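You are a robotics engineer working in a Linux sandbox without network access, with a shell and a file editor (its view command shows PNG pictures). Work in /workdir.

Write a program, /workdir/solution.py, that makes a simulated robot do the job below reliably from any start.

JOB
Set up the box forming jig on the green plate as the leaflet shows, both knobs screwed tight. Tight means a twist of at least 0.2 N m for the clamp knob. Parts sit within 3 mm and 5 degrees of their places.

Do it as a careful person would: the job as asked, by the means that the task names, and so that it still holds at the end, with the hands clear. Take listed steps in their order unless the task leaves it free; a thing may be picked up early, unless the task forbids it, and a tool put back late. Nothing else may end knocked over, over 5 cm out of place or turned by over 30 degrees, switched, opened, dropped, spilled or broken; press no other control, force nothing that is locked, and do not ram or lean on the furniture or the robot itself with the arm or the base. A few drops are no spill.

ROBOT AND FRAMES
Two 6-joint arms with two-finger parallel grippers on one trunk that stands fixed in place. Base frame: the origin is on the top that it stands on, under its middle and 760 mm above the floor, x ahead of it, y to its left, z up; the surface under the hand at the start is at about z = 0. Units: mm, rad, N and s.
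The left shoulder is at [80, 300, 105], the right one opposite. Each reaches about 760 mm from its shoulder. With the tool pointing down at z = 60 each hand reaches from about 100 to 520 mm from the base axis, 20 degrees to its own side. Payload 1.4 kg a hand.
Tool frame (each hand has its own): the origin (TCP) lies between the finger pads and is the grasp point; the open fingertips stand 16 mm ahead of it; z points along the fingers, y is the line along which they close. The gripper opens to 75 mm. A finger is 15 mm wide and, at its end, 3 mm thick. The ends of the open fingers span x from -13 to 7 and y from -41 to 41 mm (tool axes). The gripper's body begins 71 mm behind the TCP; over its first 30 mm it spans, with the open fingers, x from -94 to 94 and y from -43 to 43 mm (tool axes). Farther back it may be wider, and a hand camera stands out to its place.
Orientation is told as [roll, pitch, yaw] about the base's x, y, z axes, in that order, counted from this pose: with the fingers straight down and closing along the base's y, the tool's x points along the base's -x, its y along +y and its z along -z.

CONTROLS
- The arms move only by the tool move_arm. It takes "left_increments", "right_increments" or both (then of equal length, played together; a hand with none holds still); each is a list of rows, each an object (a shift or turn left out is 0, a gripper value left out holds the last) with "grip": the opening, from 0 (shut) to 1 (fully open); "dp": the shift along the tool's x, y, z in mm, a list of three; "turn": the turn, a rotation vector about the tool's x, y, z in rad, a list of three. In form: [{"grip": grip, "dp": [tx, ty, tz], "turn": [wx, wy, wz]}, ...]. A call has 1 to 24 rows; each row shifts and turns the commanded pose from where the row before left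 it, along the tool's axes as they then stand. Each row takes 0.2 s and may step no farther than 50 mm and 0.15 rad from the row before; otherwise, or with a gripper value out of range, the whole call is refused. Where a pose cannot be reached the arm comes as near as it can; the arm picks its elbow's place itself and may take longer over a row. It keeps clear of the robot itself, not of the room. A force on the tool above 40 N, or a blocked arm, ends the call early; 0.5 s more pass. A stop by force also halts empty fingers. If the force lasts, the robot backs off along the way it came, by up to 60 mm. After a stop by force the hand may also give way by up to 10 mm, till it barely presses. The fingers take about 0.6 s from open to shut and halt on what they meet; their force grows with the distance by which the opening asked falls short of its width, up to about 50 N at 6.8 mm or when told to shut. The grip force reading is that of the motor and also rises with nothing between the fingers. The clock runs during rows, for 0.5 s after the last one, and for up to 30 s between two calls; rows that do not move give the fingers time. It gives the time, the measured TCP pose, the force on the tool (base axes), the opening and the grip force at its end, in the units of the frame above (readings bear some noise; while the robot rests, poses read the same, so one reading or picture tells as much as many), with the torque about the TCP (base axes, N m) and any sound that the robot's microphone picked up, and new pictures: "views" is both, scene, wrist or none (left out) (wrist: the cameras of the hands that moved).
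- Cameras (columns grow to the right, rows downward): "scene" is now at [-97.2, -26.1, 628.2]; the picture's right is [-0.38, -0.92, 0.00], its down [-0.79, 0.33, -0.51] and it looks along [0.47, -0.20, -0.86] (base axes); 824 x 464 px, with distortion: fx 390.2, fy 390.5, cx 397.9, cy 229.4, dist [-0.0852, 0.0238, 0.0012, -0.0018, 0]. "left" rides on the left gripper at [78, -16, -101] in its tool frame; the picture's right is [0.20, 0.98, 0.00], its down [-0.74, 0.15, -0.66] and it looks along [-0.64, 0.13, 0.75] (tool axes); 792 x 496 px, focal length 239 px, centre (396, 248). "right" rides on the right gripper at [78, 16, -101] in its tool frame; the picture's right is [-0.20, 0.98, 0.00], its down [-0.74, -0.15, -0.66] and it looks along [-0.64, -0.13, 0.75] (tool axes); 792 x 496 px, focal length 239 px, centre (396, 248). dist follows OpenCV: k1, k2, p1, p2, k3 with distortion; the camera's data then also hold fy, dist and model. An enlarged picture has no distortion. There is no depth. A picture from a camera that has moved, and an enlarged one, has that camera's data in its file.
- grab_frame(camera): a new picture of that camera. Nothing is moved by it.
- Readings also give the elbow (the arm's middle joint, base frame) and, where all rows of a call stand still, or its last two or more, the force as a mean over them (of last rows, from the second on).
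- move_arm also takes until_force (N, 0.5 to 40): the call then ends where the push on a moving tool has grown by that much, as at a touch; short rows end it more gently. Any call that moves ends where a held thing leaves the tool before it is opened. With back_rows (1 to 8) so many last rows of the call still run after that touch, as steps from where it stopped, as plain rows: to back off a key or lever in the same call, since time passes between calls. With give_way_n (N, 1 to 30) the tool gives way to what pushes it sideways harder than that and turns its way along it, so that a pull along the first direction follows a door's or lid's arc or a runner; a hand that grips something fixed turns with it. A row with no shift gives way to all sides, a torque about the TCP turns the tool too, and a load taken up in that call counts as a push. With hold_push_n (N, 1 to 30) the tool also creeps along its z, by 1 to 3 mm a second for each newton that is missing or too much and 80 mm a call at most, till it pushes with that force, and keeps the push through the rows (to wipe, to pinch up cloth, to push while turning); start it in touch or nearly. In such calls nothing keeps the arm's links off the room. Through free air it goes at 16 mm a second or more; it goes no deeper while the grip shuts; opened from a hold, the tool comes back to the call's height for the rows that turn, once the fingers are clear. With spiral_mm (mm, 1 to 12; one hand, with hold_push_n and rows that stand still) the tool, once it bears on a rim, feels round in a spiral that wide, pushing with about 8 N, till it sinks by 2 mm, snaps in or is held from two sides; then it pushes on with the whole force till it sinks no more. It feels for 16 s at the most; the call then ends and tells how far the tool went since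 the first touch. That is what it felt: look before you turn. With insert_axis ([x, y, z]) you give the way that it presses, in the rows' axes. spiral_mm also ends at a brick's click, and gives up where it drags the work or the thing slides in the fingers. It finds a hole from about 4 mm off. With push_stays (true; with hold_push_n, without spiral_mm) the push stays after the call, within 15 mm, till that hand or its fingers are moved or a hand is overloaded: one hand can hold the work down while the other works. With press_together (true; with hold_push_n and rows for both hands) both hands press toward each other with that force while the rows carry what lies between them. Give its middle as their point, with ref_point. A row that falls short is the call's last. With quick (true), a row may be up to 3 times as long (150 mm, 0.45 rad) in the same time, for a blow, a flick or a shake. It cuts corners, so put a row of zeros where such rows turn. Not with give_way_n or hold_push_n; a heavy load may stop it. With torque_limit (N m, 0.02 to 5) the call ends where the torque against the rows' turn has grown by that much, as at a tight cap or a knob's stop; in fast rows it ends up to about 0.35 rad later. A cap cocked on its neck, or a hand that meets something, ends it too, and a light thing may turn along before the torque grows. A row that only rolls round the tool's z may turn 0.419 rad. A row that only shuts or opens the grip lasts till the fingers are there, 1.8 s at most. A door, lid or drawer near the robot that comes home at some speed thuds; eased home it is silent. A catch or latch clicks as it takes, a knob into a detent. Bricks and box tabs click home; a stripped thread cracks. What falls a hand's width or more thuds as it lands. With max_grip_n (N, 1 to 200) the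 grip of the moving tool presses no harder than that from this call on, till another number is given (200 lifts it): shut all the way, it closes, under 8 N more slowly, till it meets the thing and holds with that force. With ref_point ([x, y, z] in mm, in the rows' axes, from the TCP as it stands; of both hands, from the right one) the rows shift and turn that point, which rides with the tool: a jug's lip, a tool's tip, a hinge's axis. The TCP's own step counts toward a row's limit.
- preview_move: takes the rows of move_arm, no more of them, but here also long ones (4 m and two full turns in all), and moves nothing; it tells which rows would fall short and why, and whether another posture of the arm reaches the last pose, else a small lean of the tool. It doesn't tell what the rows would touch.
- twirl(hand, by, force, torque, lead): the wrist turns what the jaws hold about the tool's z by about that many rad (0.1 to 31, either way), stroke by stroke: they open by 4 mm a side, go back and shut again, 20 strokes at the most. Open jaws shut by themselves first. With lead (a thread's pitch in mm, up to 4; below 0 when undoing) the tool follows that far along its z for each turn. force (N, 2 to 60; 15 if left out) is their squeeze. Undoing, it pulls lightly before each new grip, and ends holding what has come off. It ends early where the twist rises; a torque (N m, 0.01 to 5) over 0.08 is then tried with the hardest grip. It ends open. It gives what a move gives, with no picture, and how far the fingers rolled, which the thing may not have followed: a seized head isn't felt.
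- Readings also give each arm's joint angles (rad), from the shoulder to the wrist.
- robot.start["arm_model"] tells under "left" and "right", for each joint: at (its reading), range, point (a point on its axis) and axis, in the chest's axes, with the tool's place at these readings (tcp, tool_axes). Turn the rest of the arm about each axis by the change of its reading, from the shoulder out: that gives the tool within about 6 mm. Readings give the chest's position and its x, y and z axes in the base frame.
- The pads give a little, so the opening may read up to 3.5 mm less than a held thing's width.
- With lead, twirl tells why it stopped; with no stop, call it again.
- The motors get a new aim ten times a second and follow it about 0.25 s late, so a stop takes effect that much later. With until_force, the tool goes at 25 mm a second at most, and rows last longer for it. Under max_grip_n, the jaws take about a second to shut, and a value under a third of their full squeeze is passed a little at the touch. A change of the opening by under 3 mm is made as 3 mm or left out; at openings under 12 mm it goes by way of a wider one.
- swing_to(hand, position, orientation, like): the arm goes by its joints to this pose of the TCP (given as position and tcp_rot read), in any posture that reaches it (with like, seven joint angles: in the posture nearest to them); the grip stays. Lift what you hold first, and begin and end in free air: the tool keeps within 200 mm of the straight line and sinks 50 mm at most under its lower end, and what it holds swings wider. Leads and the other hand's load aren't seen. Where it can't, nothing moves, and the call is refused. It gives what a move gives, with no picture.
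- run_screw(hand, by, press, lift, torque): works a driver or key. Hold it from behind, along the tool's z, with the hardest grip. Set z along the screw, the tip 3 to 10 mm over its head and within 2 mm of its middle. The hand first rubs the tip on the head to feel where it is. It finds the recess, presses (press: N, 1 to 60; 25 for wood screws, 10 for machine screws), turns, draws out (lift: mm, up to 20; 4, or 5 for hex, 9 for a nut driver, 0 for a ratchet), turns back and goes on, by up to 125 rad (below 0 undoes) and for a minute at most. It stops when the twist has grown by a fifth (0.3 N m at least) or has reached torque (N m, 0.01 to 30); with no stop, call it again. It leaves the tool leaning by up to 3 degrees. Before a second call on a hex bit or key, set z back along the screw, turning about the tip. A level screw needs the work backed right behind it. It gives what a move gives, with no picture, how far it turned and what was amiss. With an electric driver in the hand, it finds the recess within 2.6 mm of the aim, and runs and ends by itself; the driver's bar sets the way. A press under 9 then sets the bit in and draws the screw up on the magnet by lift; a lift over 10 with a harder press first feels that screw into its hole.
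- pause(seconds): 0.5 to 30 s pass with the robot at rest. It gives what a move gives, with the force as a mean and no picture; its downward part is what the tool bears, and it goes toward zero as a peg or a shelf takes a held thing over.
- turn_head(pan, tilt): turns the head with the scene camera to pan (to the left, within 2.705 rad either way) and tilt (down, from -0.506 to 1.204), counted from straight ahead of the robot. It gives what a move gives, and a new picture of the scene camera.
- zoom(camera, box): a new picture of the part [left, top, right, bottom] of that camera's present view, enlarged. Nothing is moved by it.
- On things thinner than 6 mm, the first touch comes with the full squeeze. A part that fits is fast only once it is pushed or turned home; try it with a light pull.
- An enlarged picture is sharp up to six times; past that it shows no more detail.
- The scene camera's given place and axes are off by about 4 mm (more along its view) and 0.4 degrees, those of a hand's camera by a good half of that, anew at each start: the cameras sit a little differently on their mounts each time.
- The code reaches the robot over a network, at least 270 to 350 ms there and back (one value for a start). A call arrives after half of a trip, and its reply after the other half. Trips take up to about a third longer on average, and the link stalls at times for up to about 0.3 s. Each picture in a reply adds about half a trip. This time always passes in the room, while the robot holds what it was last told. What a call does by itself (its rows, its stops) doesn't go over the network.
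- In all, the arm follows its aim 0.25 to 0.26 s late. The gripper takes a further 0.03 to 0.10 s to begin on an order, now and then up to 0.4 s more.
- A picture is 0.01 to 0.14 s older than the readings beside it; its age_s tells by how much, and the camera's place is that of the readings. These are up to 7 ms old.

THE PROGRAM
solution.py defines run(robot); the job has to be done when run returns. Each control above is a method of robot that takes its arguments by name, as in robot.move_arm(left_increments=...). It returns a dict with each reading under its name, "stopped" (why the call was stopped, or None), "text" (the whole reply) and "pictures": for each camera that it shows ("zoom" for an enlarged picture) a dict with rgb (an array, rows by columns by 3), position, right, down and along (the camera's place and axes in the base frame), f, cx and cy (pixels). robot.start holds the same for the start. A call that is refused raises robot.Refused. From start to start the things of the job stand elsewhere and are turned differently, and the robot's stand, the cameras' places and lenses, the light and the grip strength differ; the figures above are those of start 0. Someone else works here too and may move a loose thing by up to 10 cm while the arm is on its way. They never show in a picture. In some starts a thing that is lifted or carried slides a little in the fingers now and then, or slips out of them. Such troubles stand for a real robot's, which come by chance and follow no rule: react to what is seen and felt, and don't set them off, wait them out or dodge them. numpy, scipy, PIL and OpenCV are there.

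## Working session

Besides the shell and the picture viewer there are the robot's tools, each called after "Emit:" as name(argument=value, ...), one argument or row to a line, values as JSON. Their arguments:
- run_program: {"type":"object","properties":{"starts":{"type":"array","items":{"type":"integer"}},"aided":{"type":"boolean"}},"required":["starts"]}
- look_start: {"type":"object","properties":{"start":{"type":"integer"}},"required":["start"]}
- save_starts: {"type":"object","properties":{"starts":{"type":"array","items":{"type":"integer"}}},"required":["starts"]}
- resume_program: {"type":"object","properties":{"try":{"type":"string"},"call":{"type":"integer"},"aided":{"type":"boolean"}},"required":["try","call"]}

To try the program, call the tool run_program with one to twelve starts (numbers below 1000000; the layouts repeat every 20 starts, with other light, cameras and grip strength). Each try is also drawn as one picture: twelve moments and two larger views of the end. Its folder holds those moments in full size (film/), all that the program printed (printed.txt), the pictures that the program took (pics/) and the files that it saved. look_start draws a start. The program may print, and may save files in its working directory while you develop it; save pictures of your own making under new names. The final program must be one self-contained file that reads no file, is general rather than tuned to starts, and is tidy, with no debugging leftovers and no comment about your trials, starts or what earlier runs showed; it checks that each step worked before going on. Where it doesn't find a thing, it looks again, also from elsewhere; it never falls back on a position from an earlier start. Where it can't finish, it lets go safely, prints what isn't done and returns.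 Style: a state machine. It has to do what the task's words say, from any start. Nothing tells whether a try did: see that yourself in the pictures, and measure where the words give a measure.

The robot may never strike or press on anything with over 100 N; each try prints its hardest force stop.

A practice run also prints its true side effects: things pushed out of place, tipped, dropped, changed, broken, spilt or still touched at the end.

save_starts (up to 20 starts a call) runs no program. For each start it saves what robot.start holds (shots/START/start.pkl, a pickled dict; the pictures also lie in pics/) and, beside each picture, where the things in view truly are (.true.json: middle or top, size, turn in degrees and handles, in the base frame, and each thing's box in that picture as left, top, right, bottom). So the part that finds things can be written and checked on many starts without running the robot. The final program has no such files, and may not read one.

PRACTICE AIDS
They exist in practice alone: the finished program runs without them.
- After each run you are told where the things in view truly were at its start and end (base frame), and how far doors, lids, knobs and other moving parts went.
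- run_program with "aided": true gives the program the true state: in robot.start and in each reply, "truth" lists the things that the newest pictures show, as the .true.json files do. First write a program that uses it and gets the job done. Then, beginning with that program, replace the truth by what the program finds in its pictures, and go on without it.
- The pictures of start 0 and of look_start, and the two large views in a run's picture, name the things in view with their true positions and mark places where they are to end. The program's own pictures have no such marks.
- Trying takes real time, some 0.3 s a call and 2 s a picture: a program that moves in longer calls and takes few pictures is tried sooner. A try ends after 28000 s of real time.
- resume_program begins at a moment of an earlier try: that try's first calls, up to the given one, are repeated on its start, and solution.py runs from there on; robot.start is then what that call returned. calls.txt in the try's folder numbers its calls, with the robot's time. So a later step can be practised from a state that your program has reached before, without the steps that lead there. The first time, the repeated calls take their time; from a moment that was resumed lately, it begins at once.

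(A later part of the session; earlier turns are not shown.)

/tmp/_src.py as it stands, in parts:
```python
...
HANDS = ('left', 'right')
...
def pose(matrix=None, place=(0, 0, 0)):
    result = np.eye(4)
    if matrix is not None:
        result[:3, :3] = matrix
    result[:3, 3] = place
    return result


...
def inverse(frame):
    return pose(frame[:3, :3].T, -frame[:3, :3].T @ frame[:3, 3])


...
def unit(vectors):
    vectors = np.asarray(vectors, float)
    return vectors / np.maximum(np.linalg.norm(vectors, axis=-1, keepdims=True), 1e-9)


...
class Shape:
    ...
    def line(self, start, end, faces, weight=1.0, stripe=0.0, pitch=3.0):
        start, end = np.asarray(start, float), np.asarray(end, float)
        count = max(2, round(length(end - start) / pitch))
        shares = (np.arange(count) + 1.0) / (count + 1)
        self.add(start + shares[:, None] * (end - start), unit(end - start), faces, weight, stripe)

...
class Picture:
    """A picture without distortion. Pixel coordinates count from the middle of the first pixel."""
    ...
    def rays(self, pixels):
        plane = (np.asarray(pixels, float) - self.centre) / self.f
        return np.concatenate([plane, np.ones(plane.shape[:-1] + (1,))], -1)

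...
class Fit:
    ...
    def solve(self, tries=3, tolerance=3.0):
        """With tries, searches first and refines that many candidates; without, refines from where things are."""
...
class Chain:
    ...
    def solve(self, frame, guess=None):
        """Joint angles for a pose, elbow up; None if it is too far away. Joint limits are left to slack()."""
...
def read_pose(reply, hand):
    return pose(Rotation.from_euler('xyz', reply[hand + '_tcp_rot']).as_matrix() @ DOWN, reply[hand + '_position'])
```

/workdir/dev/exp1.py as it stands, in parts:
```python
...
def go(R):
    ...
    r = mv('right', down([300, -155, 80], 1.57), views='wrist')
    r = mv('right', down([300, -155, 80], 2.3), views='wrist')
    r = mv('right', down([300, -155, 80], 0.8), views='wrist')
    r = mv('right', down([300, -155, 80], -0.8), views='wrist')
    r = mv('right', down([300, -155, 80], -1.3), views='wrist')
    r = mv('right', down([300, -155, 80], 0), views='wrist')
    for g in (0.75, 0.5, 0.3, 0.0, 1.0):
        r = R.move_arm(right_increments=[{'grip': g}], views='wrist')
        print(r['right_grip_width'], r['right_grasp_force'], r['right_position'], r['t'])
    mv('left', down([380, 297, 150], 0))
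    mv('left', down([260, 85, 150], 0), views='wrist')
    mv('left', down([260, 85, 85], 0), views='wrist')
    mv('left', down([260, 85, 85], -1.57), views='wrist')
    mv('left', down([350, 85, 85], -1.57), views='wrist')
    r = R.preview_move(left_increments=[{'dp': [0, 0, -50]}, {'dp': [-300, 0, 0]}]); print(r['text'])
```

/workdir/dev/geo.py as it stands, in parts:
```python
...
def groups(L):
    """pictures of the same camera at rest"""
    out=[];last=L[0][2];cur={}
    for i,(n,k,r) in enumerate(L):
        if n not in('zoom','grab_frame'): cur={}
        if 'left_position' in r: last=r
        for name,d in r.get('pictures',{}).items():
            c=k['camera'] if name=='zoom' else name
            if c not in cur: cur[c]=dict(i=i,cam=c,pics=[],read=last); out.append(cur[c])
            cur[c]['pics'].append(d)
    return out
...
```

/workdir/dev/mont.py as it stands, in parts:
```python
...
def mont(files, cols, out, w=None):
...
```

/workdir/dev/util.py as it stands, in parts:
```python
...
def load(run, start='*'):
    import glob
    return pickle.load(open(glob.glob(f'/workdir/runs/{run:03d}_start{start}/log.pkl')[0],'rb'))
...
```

View /workdir/out/a.png

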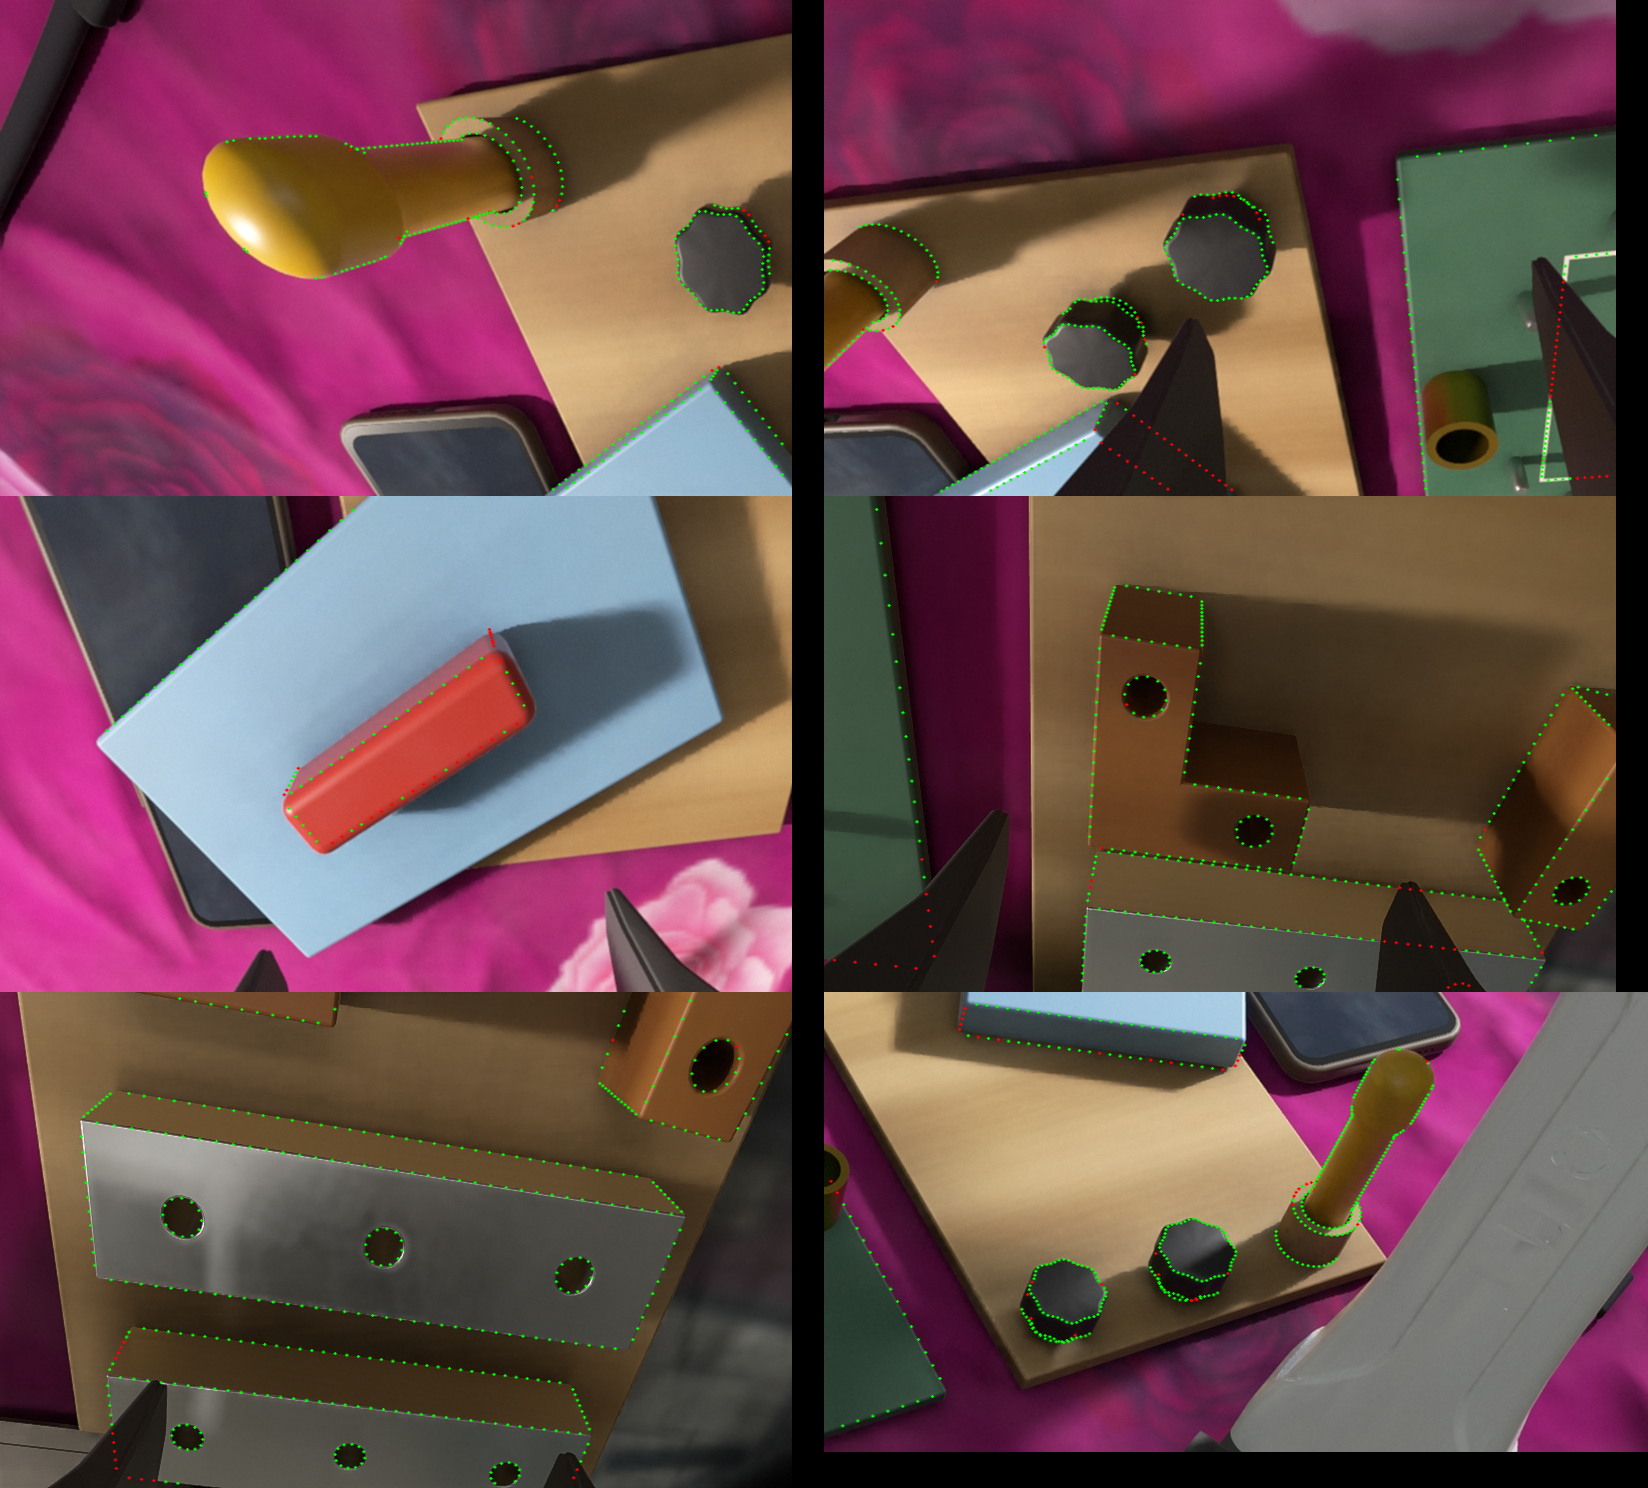

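```bash
cd /workdir/dev; cat > t6.py <<'EOF'
from geo import *
L=load(4,1)
def g(i):
    im=list(L[i][2]['pictures'].values())[0]['rgb'][...,::-1]
    im=(255*np.clip(im/170.,0,1)**0.6).astype(np.uint8).copy()
    for x in range(0,792,100): cv2.line(im,(x,0),(x,8),(0,255,255)); cv2.putText(im,str(x),(x+2,18),0,0.35,(0,255,255))
    return im
mont([g(i) for i in (54,60,132,138)],2,'/workdir/out/a.png')
for i in (52,55,58,61,130,133,136,139): print(i,L[i][2]['right_grip_width'],L[i][2]['left_grip_width'])
# mean mount over starts
for h in HANDS:
    Ts=[]
    for s in range(20):
        st=pickle.load(open(f'/workdir/shots/{s}/start.pkl','rb')); Ts.append(inverse(read_pose(st,h))@Picture(st['pictures'][h]).told)
    Ts=np.array(Ts); print(h,Ts.mean(0)[:3].round(4).tolist(),Ts.std(0)[:3,3].round(2))
EOF
python3 t6.py
```

```text
52 75.0 75.0
55 45.1 75.0
58 23.1 75.0
61 0.0 75.0
130 74.8 75.0
133 74.8 45.1
136 74.8 23.1
139 74.8 0.0
left [[0.2027, -0.7385, -0.643, 78.1653], [0.9792, 0.1528, 0.1332, -16.1956], [-0.0001, -0.6567, 0.7542, -99.8736]] [0.22 0.25 0.17]
right [[-0.2031, -0.7383, -0.6432, 78.2161], [0.9791, -0.1531, -0.1335, 16.1846], [0.0, -0.6569, 0.754, -100.7968]] [0.18 0.21 0.16]
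```

View /workdir/out/a.png

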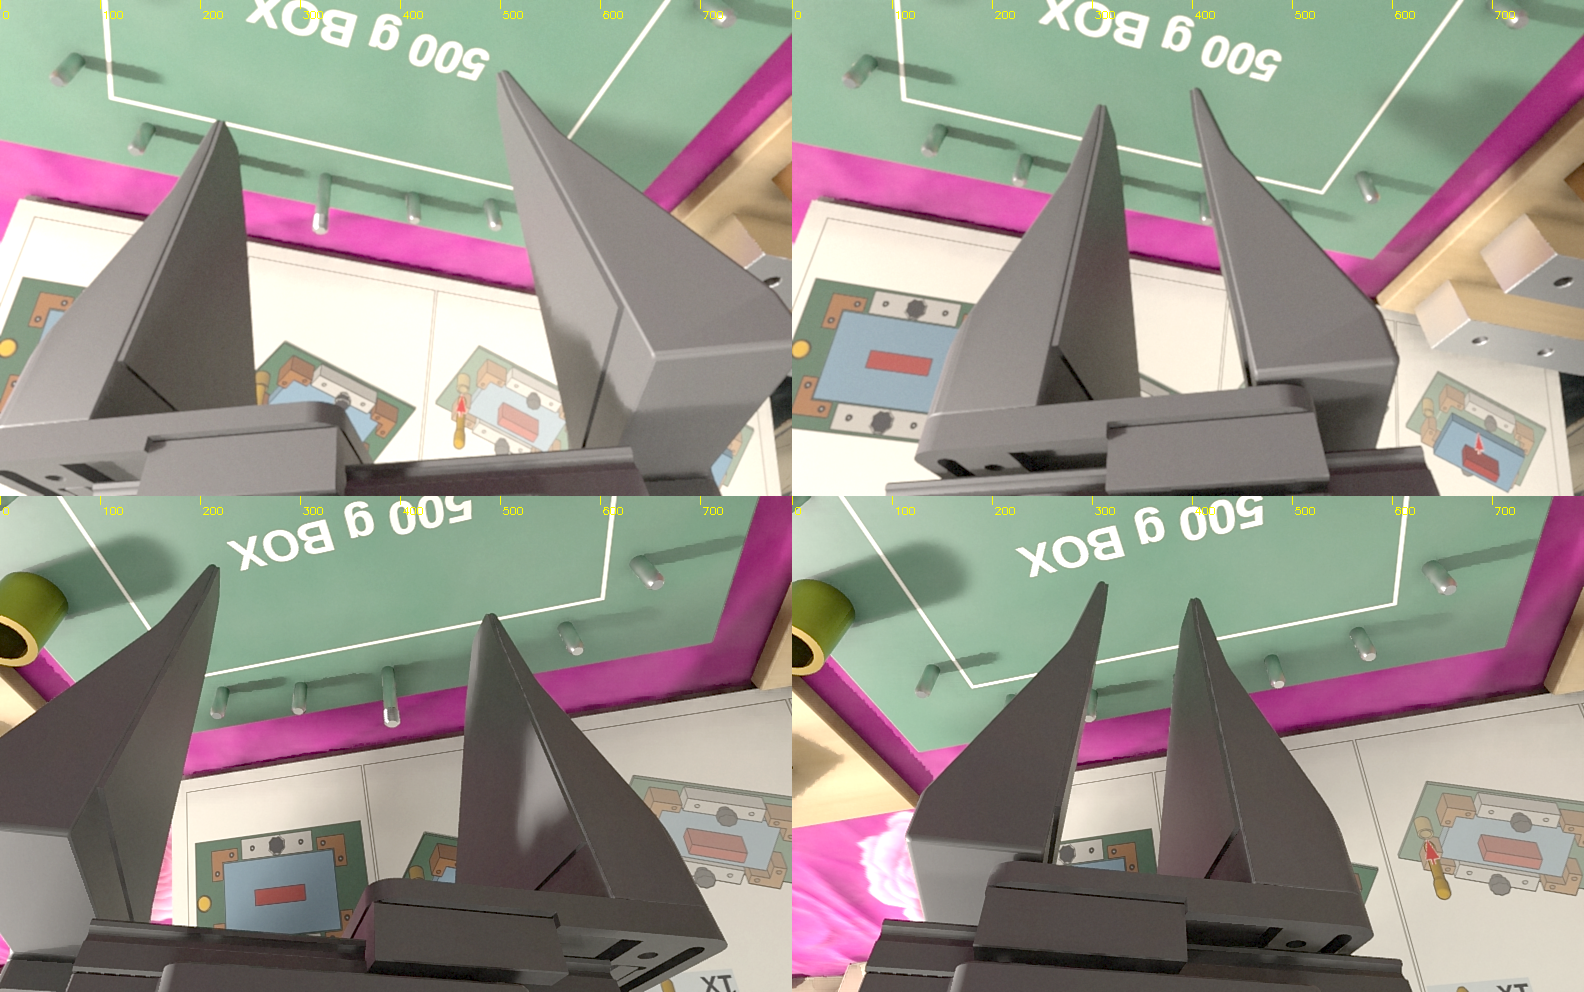

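```bash
cd /workdir/dev; cat > t7.py <<'EOF'
from geo import *
L=load(4,1)
MR=pose(np.array([[-0.2031,-0.7383,-0.6432],[0.9791,-0.1531,-0.1335],[0,-0.6569,0.754]]),[78.2,16.2,-100.8])
ML=pose(np.array([[0.2027,-0.7385,-0.643],[0.9792,0.1528,0.1332],[0,-0.6567,0.7542]]),[78.2,-16.2,-99.9])
p=Picture(L[54][2]['pictures']['zoom'])
def ray(M,uv): return M[:3,3],unit(M[:3,:3]@p.rays(uv))
def onplane(M,uv,y):
    o,d=ray(M,uv); return (o+d*(y-o[1])/d[1]).round(1)
def tri(obs):
    A=np.zeros((3,3));b=np.zeros(3)
    for M,uv,w,sg in obs:
        o,d=ray(M,uv); o=o*[1,sg,1]-[0,w/2,0]; d=d*[1,sg,1]
        Q=np.eye(3)-np.outer(d,d);A+=Q;b+=Q@o
    return np.linalg.solve(A,b).round(1)
print('pad L',[onplane(MR,u,-37.5).tolist() for u in((222,121),(238,148),(256,400),(120,360),(178,410))])
print('pad l',[onplane(ML,u,37.5).tolist() for u in((487,119),(472,150),(456,386),(580,348))])
print('tip',tri([(MR,(222,121),75,-1),(MR,(498,73),75,1),(MR,(312,106),23.1,-1),(MR,(400,90),23.1,1)]), tri([(ML,(487,119),75,1),(ML,(219,72),75,-1),(ML,(400,103),23.1,1),(ML,(316,88),23.1,-1)]))
print('corner',tri([(MR,(238,148),75,-1),(MR,(499,103),75,1),(MR,(322,135),23.1,-1)]))
print('padtop',tri([(MR,(120,360),75,-1),(MR,(620,306),75,1),(MR,(263,345),23.1,-1)]))
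print('knee',tri([(MR,(180,182),75,-1),(MR,(562,133),75,1),(MR,(281,162),23.1,-1),(MR,(438,148),23.1,1)]))
print('out1',tri([(MR,(38,340),75,-1),(MR,(770,295),75,1),(MR,(183,303),23.1,-1),(MR,(592,312),23.1,1)]))
print('vertex',tri([(MR,(655,355),75,1),(MR,(463,369),23.1,1)]),tri([(ML,(68,338),75,-1),(ML,(254,354),23.1,-1)]))
print('out2',tri([(MR,(800,343),75,1),(MR,(606,358),23.1,1)]))
print('rack',tri([(MR,(335,403),75,-1),(MR,(505,386),23.1,-1)]), tri([(ML,(726,447),75,1),(ML,(582,440),23.1,1)]))
EOF
python3 t7.py
```

```text
pad L [[5.8, -37.5, 8.9], [-5.7, -37.5, 10.7], [-47.7, -37.5, -45.3], [10.4, -37.5, -62.5], [-10.9, -37.5, -62.1]]
pad l [[4.0, 37.5, 13.2], [-8.1, 37.5, 13.4], [-47.6, 37.5, -40.7], [8.1, 37.5, -58.3]]
tip [ 3.9  1.2 11.8] [ 3.   0.8 15.1]
corner [-8.8  1.9 14.9]
padtop [  4.5   4.5 -59.1]
knee [  2.2   8.7 -11.4]
out1 [  3.2  25.3 -54.6]
vertex [  7.4   5.6 -68.2] [  7.3   5.6 -64.8]
out2 [  2.4  26.6 -66.1]
rack [  2.3 -34.5 -68.7] [  3.9  23.7 -71.1]
```

```bash
cd /workdir; ls -la . src dev runs; cat src/a_geom.py src/b_shapes.py
```

```text
.:
total 68
drwxr-xr-x  9 agent agent  4096 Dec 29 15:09 .
drwxr-xr-x 22 root  root   4096 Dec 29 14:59 ..
drwxr-xr-x  2 agent agent  4096 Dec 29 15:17 dev
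drwxr-xr-x  2 agent agent  4096 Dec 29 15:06 out
drwxr-xr-x  2 agent agent  4096 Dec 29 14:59 pics
drwxr-xr-x  7 agent agent  4096 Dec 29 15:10 runs
drwxr-xr-x 22 agent agent  4096 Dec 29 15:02 shots
-rw-r--r--  1 agent agent 30601 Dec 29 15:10 solution.py
drwxr-xr-x  2 agent agent  4096 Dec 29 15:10 src
drwxr-xr-x  3 agent agent  4096 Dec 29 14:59 start0

dev:
total 72
drwxr-xr-x 2 agent agent 4096 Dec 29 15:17 .
drwxr-xr-x 9 agent agent 4096 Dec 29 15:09 ..
-rw-r--r-- 1 agent agent 1484 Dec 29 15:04 base.py
-rw-r--r-- 1 agent agent 3034 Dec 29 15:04 exp1.py
-rw-r--r-- 1 agent agent 3208 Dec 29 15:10 exp2.py
-rw-r--r-- 1 agent agent 1356 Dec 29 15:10 explib.py
-rw-r--r-- 1 agent agent 2274 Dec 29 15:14 geo.py
-rw-r--r-- 1 agent agent  502 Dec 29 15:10 logw.py
-rw-r--r-- 1 agent agent  607 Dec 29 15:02 mont.py
-rw-r--r-- 1 agent agent  991 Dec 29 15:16 par5.pkl
-rw-r--r-- 1 agent agent 1118 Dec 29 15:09 t1.py
-rw-r--r-- 1 agent agent  395 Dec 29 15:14 t2.py
-rw-r--r-- 1 agent agent 1759 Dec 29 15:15 t3.py
-rw-r--r-- 1 agent agent  171 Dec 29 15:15 t4.py
-rw-r--r-- 1 agent agent 3408 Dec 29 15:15 t5.py
-rw-r--r-- 1 agent agent  763 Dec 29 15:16 t6.py
-rw-r--r-- 1 agent agent 1717 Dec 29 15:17 t7.py
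-rw-r--r-- 1 agent agent 1822 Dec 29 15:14 util.py

runs:
total 28
drwxr-xr-x 7 agent agent 4096 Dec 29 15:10 .
drwxr-xr-x 9 agent agent 4096 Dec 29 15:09 ..
drwxr-xr-x 4 agent agent 4096 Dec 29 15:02 002_start0
drwxr-xr-x 4 agent agent 4096 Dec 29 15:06 003_start12
drwxr-xr-x 4 agent agent 4096 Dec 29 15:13 004_start1
drwxr-xr-x 4 agent agent 4096 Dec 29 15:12 004_start4
drwxr-xr-x 4 agent agent 4096 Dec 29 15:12 004_start5

src:
total 40
drwxr-xr-x 2 agent agent  4096 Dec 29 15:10 .
drwxr-xr-x 9 agent agent  4096 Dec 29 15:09 ..
-rw-r--r-- 1 agent agent  2566 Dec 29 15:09 a_geom.py
-rw-r--r-- 1 agent agent  4317 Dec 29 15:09 b_shapes.py
-rw-r--r-- 1 agent agent 15248 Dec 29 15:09 c_fit.py
-rw-r--r-- 1 agent agent  3404 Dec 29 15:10 d_arm.py
"""Sets up the box forming jig: corner blocks, side fences, clamp knobs, former block, creasing stick.

Every part is found by fitting its model to the pictures. The hand cameras tell where a hand truly is
and how it holds a part. A state machine takes the parts in the leaflet's order and checks each step.
Units are mm, rad, N and s; a pose is a 4 x 4 matrix.
"""
import math

import cv2
import numpy as np
from scipy.spatial import ConvexHull
from scipy.spatial.transform import Rotation

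DEG = math.pi / 180
DOWN = np.diag([-1.0, 1.0, -1.0])
UP = np.array([0.0, 0.0, 1.0])
HANDS = ('left', 'right')


# ---------------------------------------------------------------- poses

def rotation(vector):
    return cv2.Rodrigues(np.asarray(vector, float))[0]


def rotation_vector(matrix):
    return Rotation.from_matrix(matrix).as_rotvec()


def pose(matrix=None, place=(0, 0, 0)):
    result = np.eye(4)
    if matrix is not None:
        result[:3, :3] = matrix
    result[:3, 3] = place
    return result


def flat(x, y, z=0.0, yaw=0.0):
    return pose(rotation([0, 0, yaw]), [x, y, z])


def hand_down(x, y, z, yaw=0.0):
    return flat(x, y, z, yaw) @ pose(DOWN)


def inverse(frame):
    return pose(frame[:3, :3].T, -frame[:3, :3].T @ frame[:3, 3])


def carry(frame, points):
    return np.asarray(points, float) @ frame[:3, :3].T + frame[:3, 3]


def nudged(frame, twist):
    """The pose shifted by twist[:3] and turned about its own origin by twist[3:], in the outer axes."""
    return pose(rotation(twist[3:]) @ frame[:3, :3], frame[:3, 3] + twist[:3])


def raised(frame, height):
    return pose(frame[:3, :3], frame[:3, 3] + UP * height)


def difference(frame, origin):
    """The twist that nudges origin to frame."""
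    return np.concatenate([frame[:3, 3] - origin[:3, 3], rotation_vector(frame[:3, :3] @ origin[:3, :3].T)])


def between(start, end, share):
    return nudged(start, difference(end, start) * share)


def yaw_of(frame):
    return math.atan2(frame[1, 0], frame[0, 0])


def tilt_of(frame):
    return math.acos(np.clip(frame[2, 2], -1, 1))


def wrap(angle, period=2 * math.pi):
    return (angle + period / 2) % period - period / 2


def length(vector):
    return float(np.linalg.norm(vector))


def unit(vectors):
    vectors = np.asarray(vectors, float)
    return vectors / np.maximum(np.linalg.norm(vectors, axis=-1, keepdims=True), 1e-9)


def spread(xy, z, tilt, yaw):
    """Covariance of a twist from deviations in mm and degrees."""
    return np.diag(np.array([xy, xy, z, tilt * DEG, tilt * DEG, yaw * DEG]) ** 2)


# ---------------------------------------------------------------- models of the things

class Shape:
    """Convex solids, which hide what lies behind them, and the lines on them that a camera can see."""

    def __init__(self):
        self.solids, self.corners, self.lathes = [], np.zeros((0, 3)), []
        self.lines = np.zeros((0, 14))

    def solid(self, points):
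        points = np.asarray(points, float)
        middle = points.mean(0)
        planes = np.unique(ConvexHull(points).equations.round(5), axis=0)
        self.solids.append((planes, middle, np.linalg.norm(points - middle, axis=1).max()))
        self.corners = np.concatenate([self.corners, points])

    def box(self, x, y, z):
        self.solid([(a, b, c) for a in x for b in y for c in z])

    def post(self, x, y, radius, z):
        turns = np.arange(12) * math.pi / 6
        self.solid([(x + radius * math.cos(a), y + radius * math.sin(a), h) for a in turns for h in z])

    def add(self, points, directions, faces, weight, stripe=0.0):
        columns = [points, directions, [stripe, weight], faces[0], faces[1]]
        columns = [np.broadcast_to(column, (len(points), np.shape(column)[-1])) for column in columns]
        self.lines = np.concatenate([self.lines, np.concatenate(columns, 1)])

    def line(self, start, end, faces, weight=1.0, stripe=0.0, pitch=3.0):
        start, end = np.asarray(start, float), np.asarray(end, float)
        count = max(2, round(length(end - start) / pitch))
        shares = (np.arange(count) + 1.0) / (count + 1)
        self.add(start + shares[:, None] * (end - start), unit(end - start), faces, weight, stripe)

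    def ring(self, x, y, z, radius, facing=1, weight=1.0, wall=False, pitch=2.0):
        count = max(12, round(2 * math.pi * radius / pitch))
        turns = np.arange(count) * 2 * math.pi / count
        out = np.stack([np.cos(turns), np.sin(turns), 0 * turns], 1)
        self.add([x, y, z] + radius * out, np.cross(UP, out), (UP * facing, out if wall else UP * facing), weight)

    def prism(self, outline, low, high, weights=(1.0, 1.0, 1.0), pitch=3.0):
        """The top, upright and bottom edges of an outline that runs anticlockwise."""
        outline = [np.array([x, y, 0.0]) for x, y in outline]
        sides = [unit(np.cross(b - a, UP)) for a, b in zip(outline, outline[1:] + outline[:1])]
        for i, (a, b) in enumerate(zip(outline, outline[1:] + outline[:1])):
            edges = ((a + UP * high, b + UP * high, UP), (a + UP * low, a + UP * high, sides[i - 1]),
                     (a + UP * low, b + UP * low, -UP))
            for (start, end, other), weight in zip(edges, weights):
                if weight:
                    self.line(start, end, (sides[i], other), weight, pitch=pitch)

    def lathe(self, x, y, profile, weight=1.0):
        """A turned surface given as (z, radius) pairs; its outline depends on the viewpoint."""
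        for (z0, r0), (z1, r1) in zip(profile, profile[1:]):
            count = max(1, round(math.hypot(z1 - z0, r1 - r0) / 2.0))
            for share in (np.arange(count) + 0.5) / count:
                self.lathes.append((x, y, z0 + share * (z1 - z0), r0 + share * (r1 - r0), (r1 - r0) / (z1 - z0), weight))

    def lines_from(self, eye):
        """Rows of point, direction, stripe width and weight of the lines that face the eye."""
        toward = unit(eye - self.lines[:, :3])
        facing = np.maximum((toward * self.lines[:, 8:11]).sum(1), (toward * self.lines[:, 11:14]).sum(1))
        result = [self.lines[facing > 0.08, :8]]
        if self.lathes:
            x, y, z, radius, slope, weight = np.array(self.lathes).T
            cosine = (radius + slope * (eye[2] - z)) / np.maximum(np.hypot(eye[0] - x, eye[1] - y), 1e-6)
            for side in (-1, 1):
                turn = np.arctan2(eye[1] - y, eye[0] - x) + side * np.arccos(np.clip(cosine, -1, 1))
                out = np.stack([np.cos(turn), np.sin(turn), 0 * turn], 1)
                points = np.stack([x, y, z], 1) + radius[:, None] * out
                way = unit(np.cross(out - slope[:, None] * UP, eye - points))
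                result.append(np.column_stack([points, way, 0 * z, weight])[np.abs(cosine) < 0.97])
        return np.concatenate(result)


def rectangle(x, y):
    return [(-x, -y), (x, -y), (x, y), (-x, y)]
```

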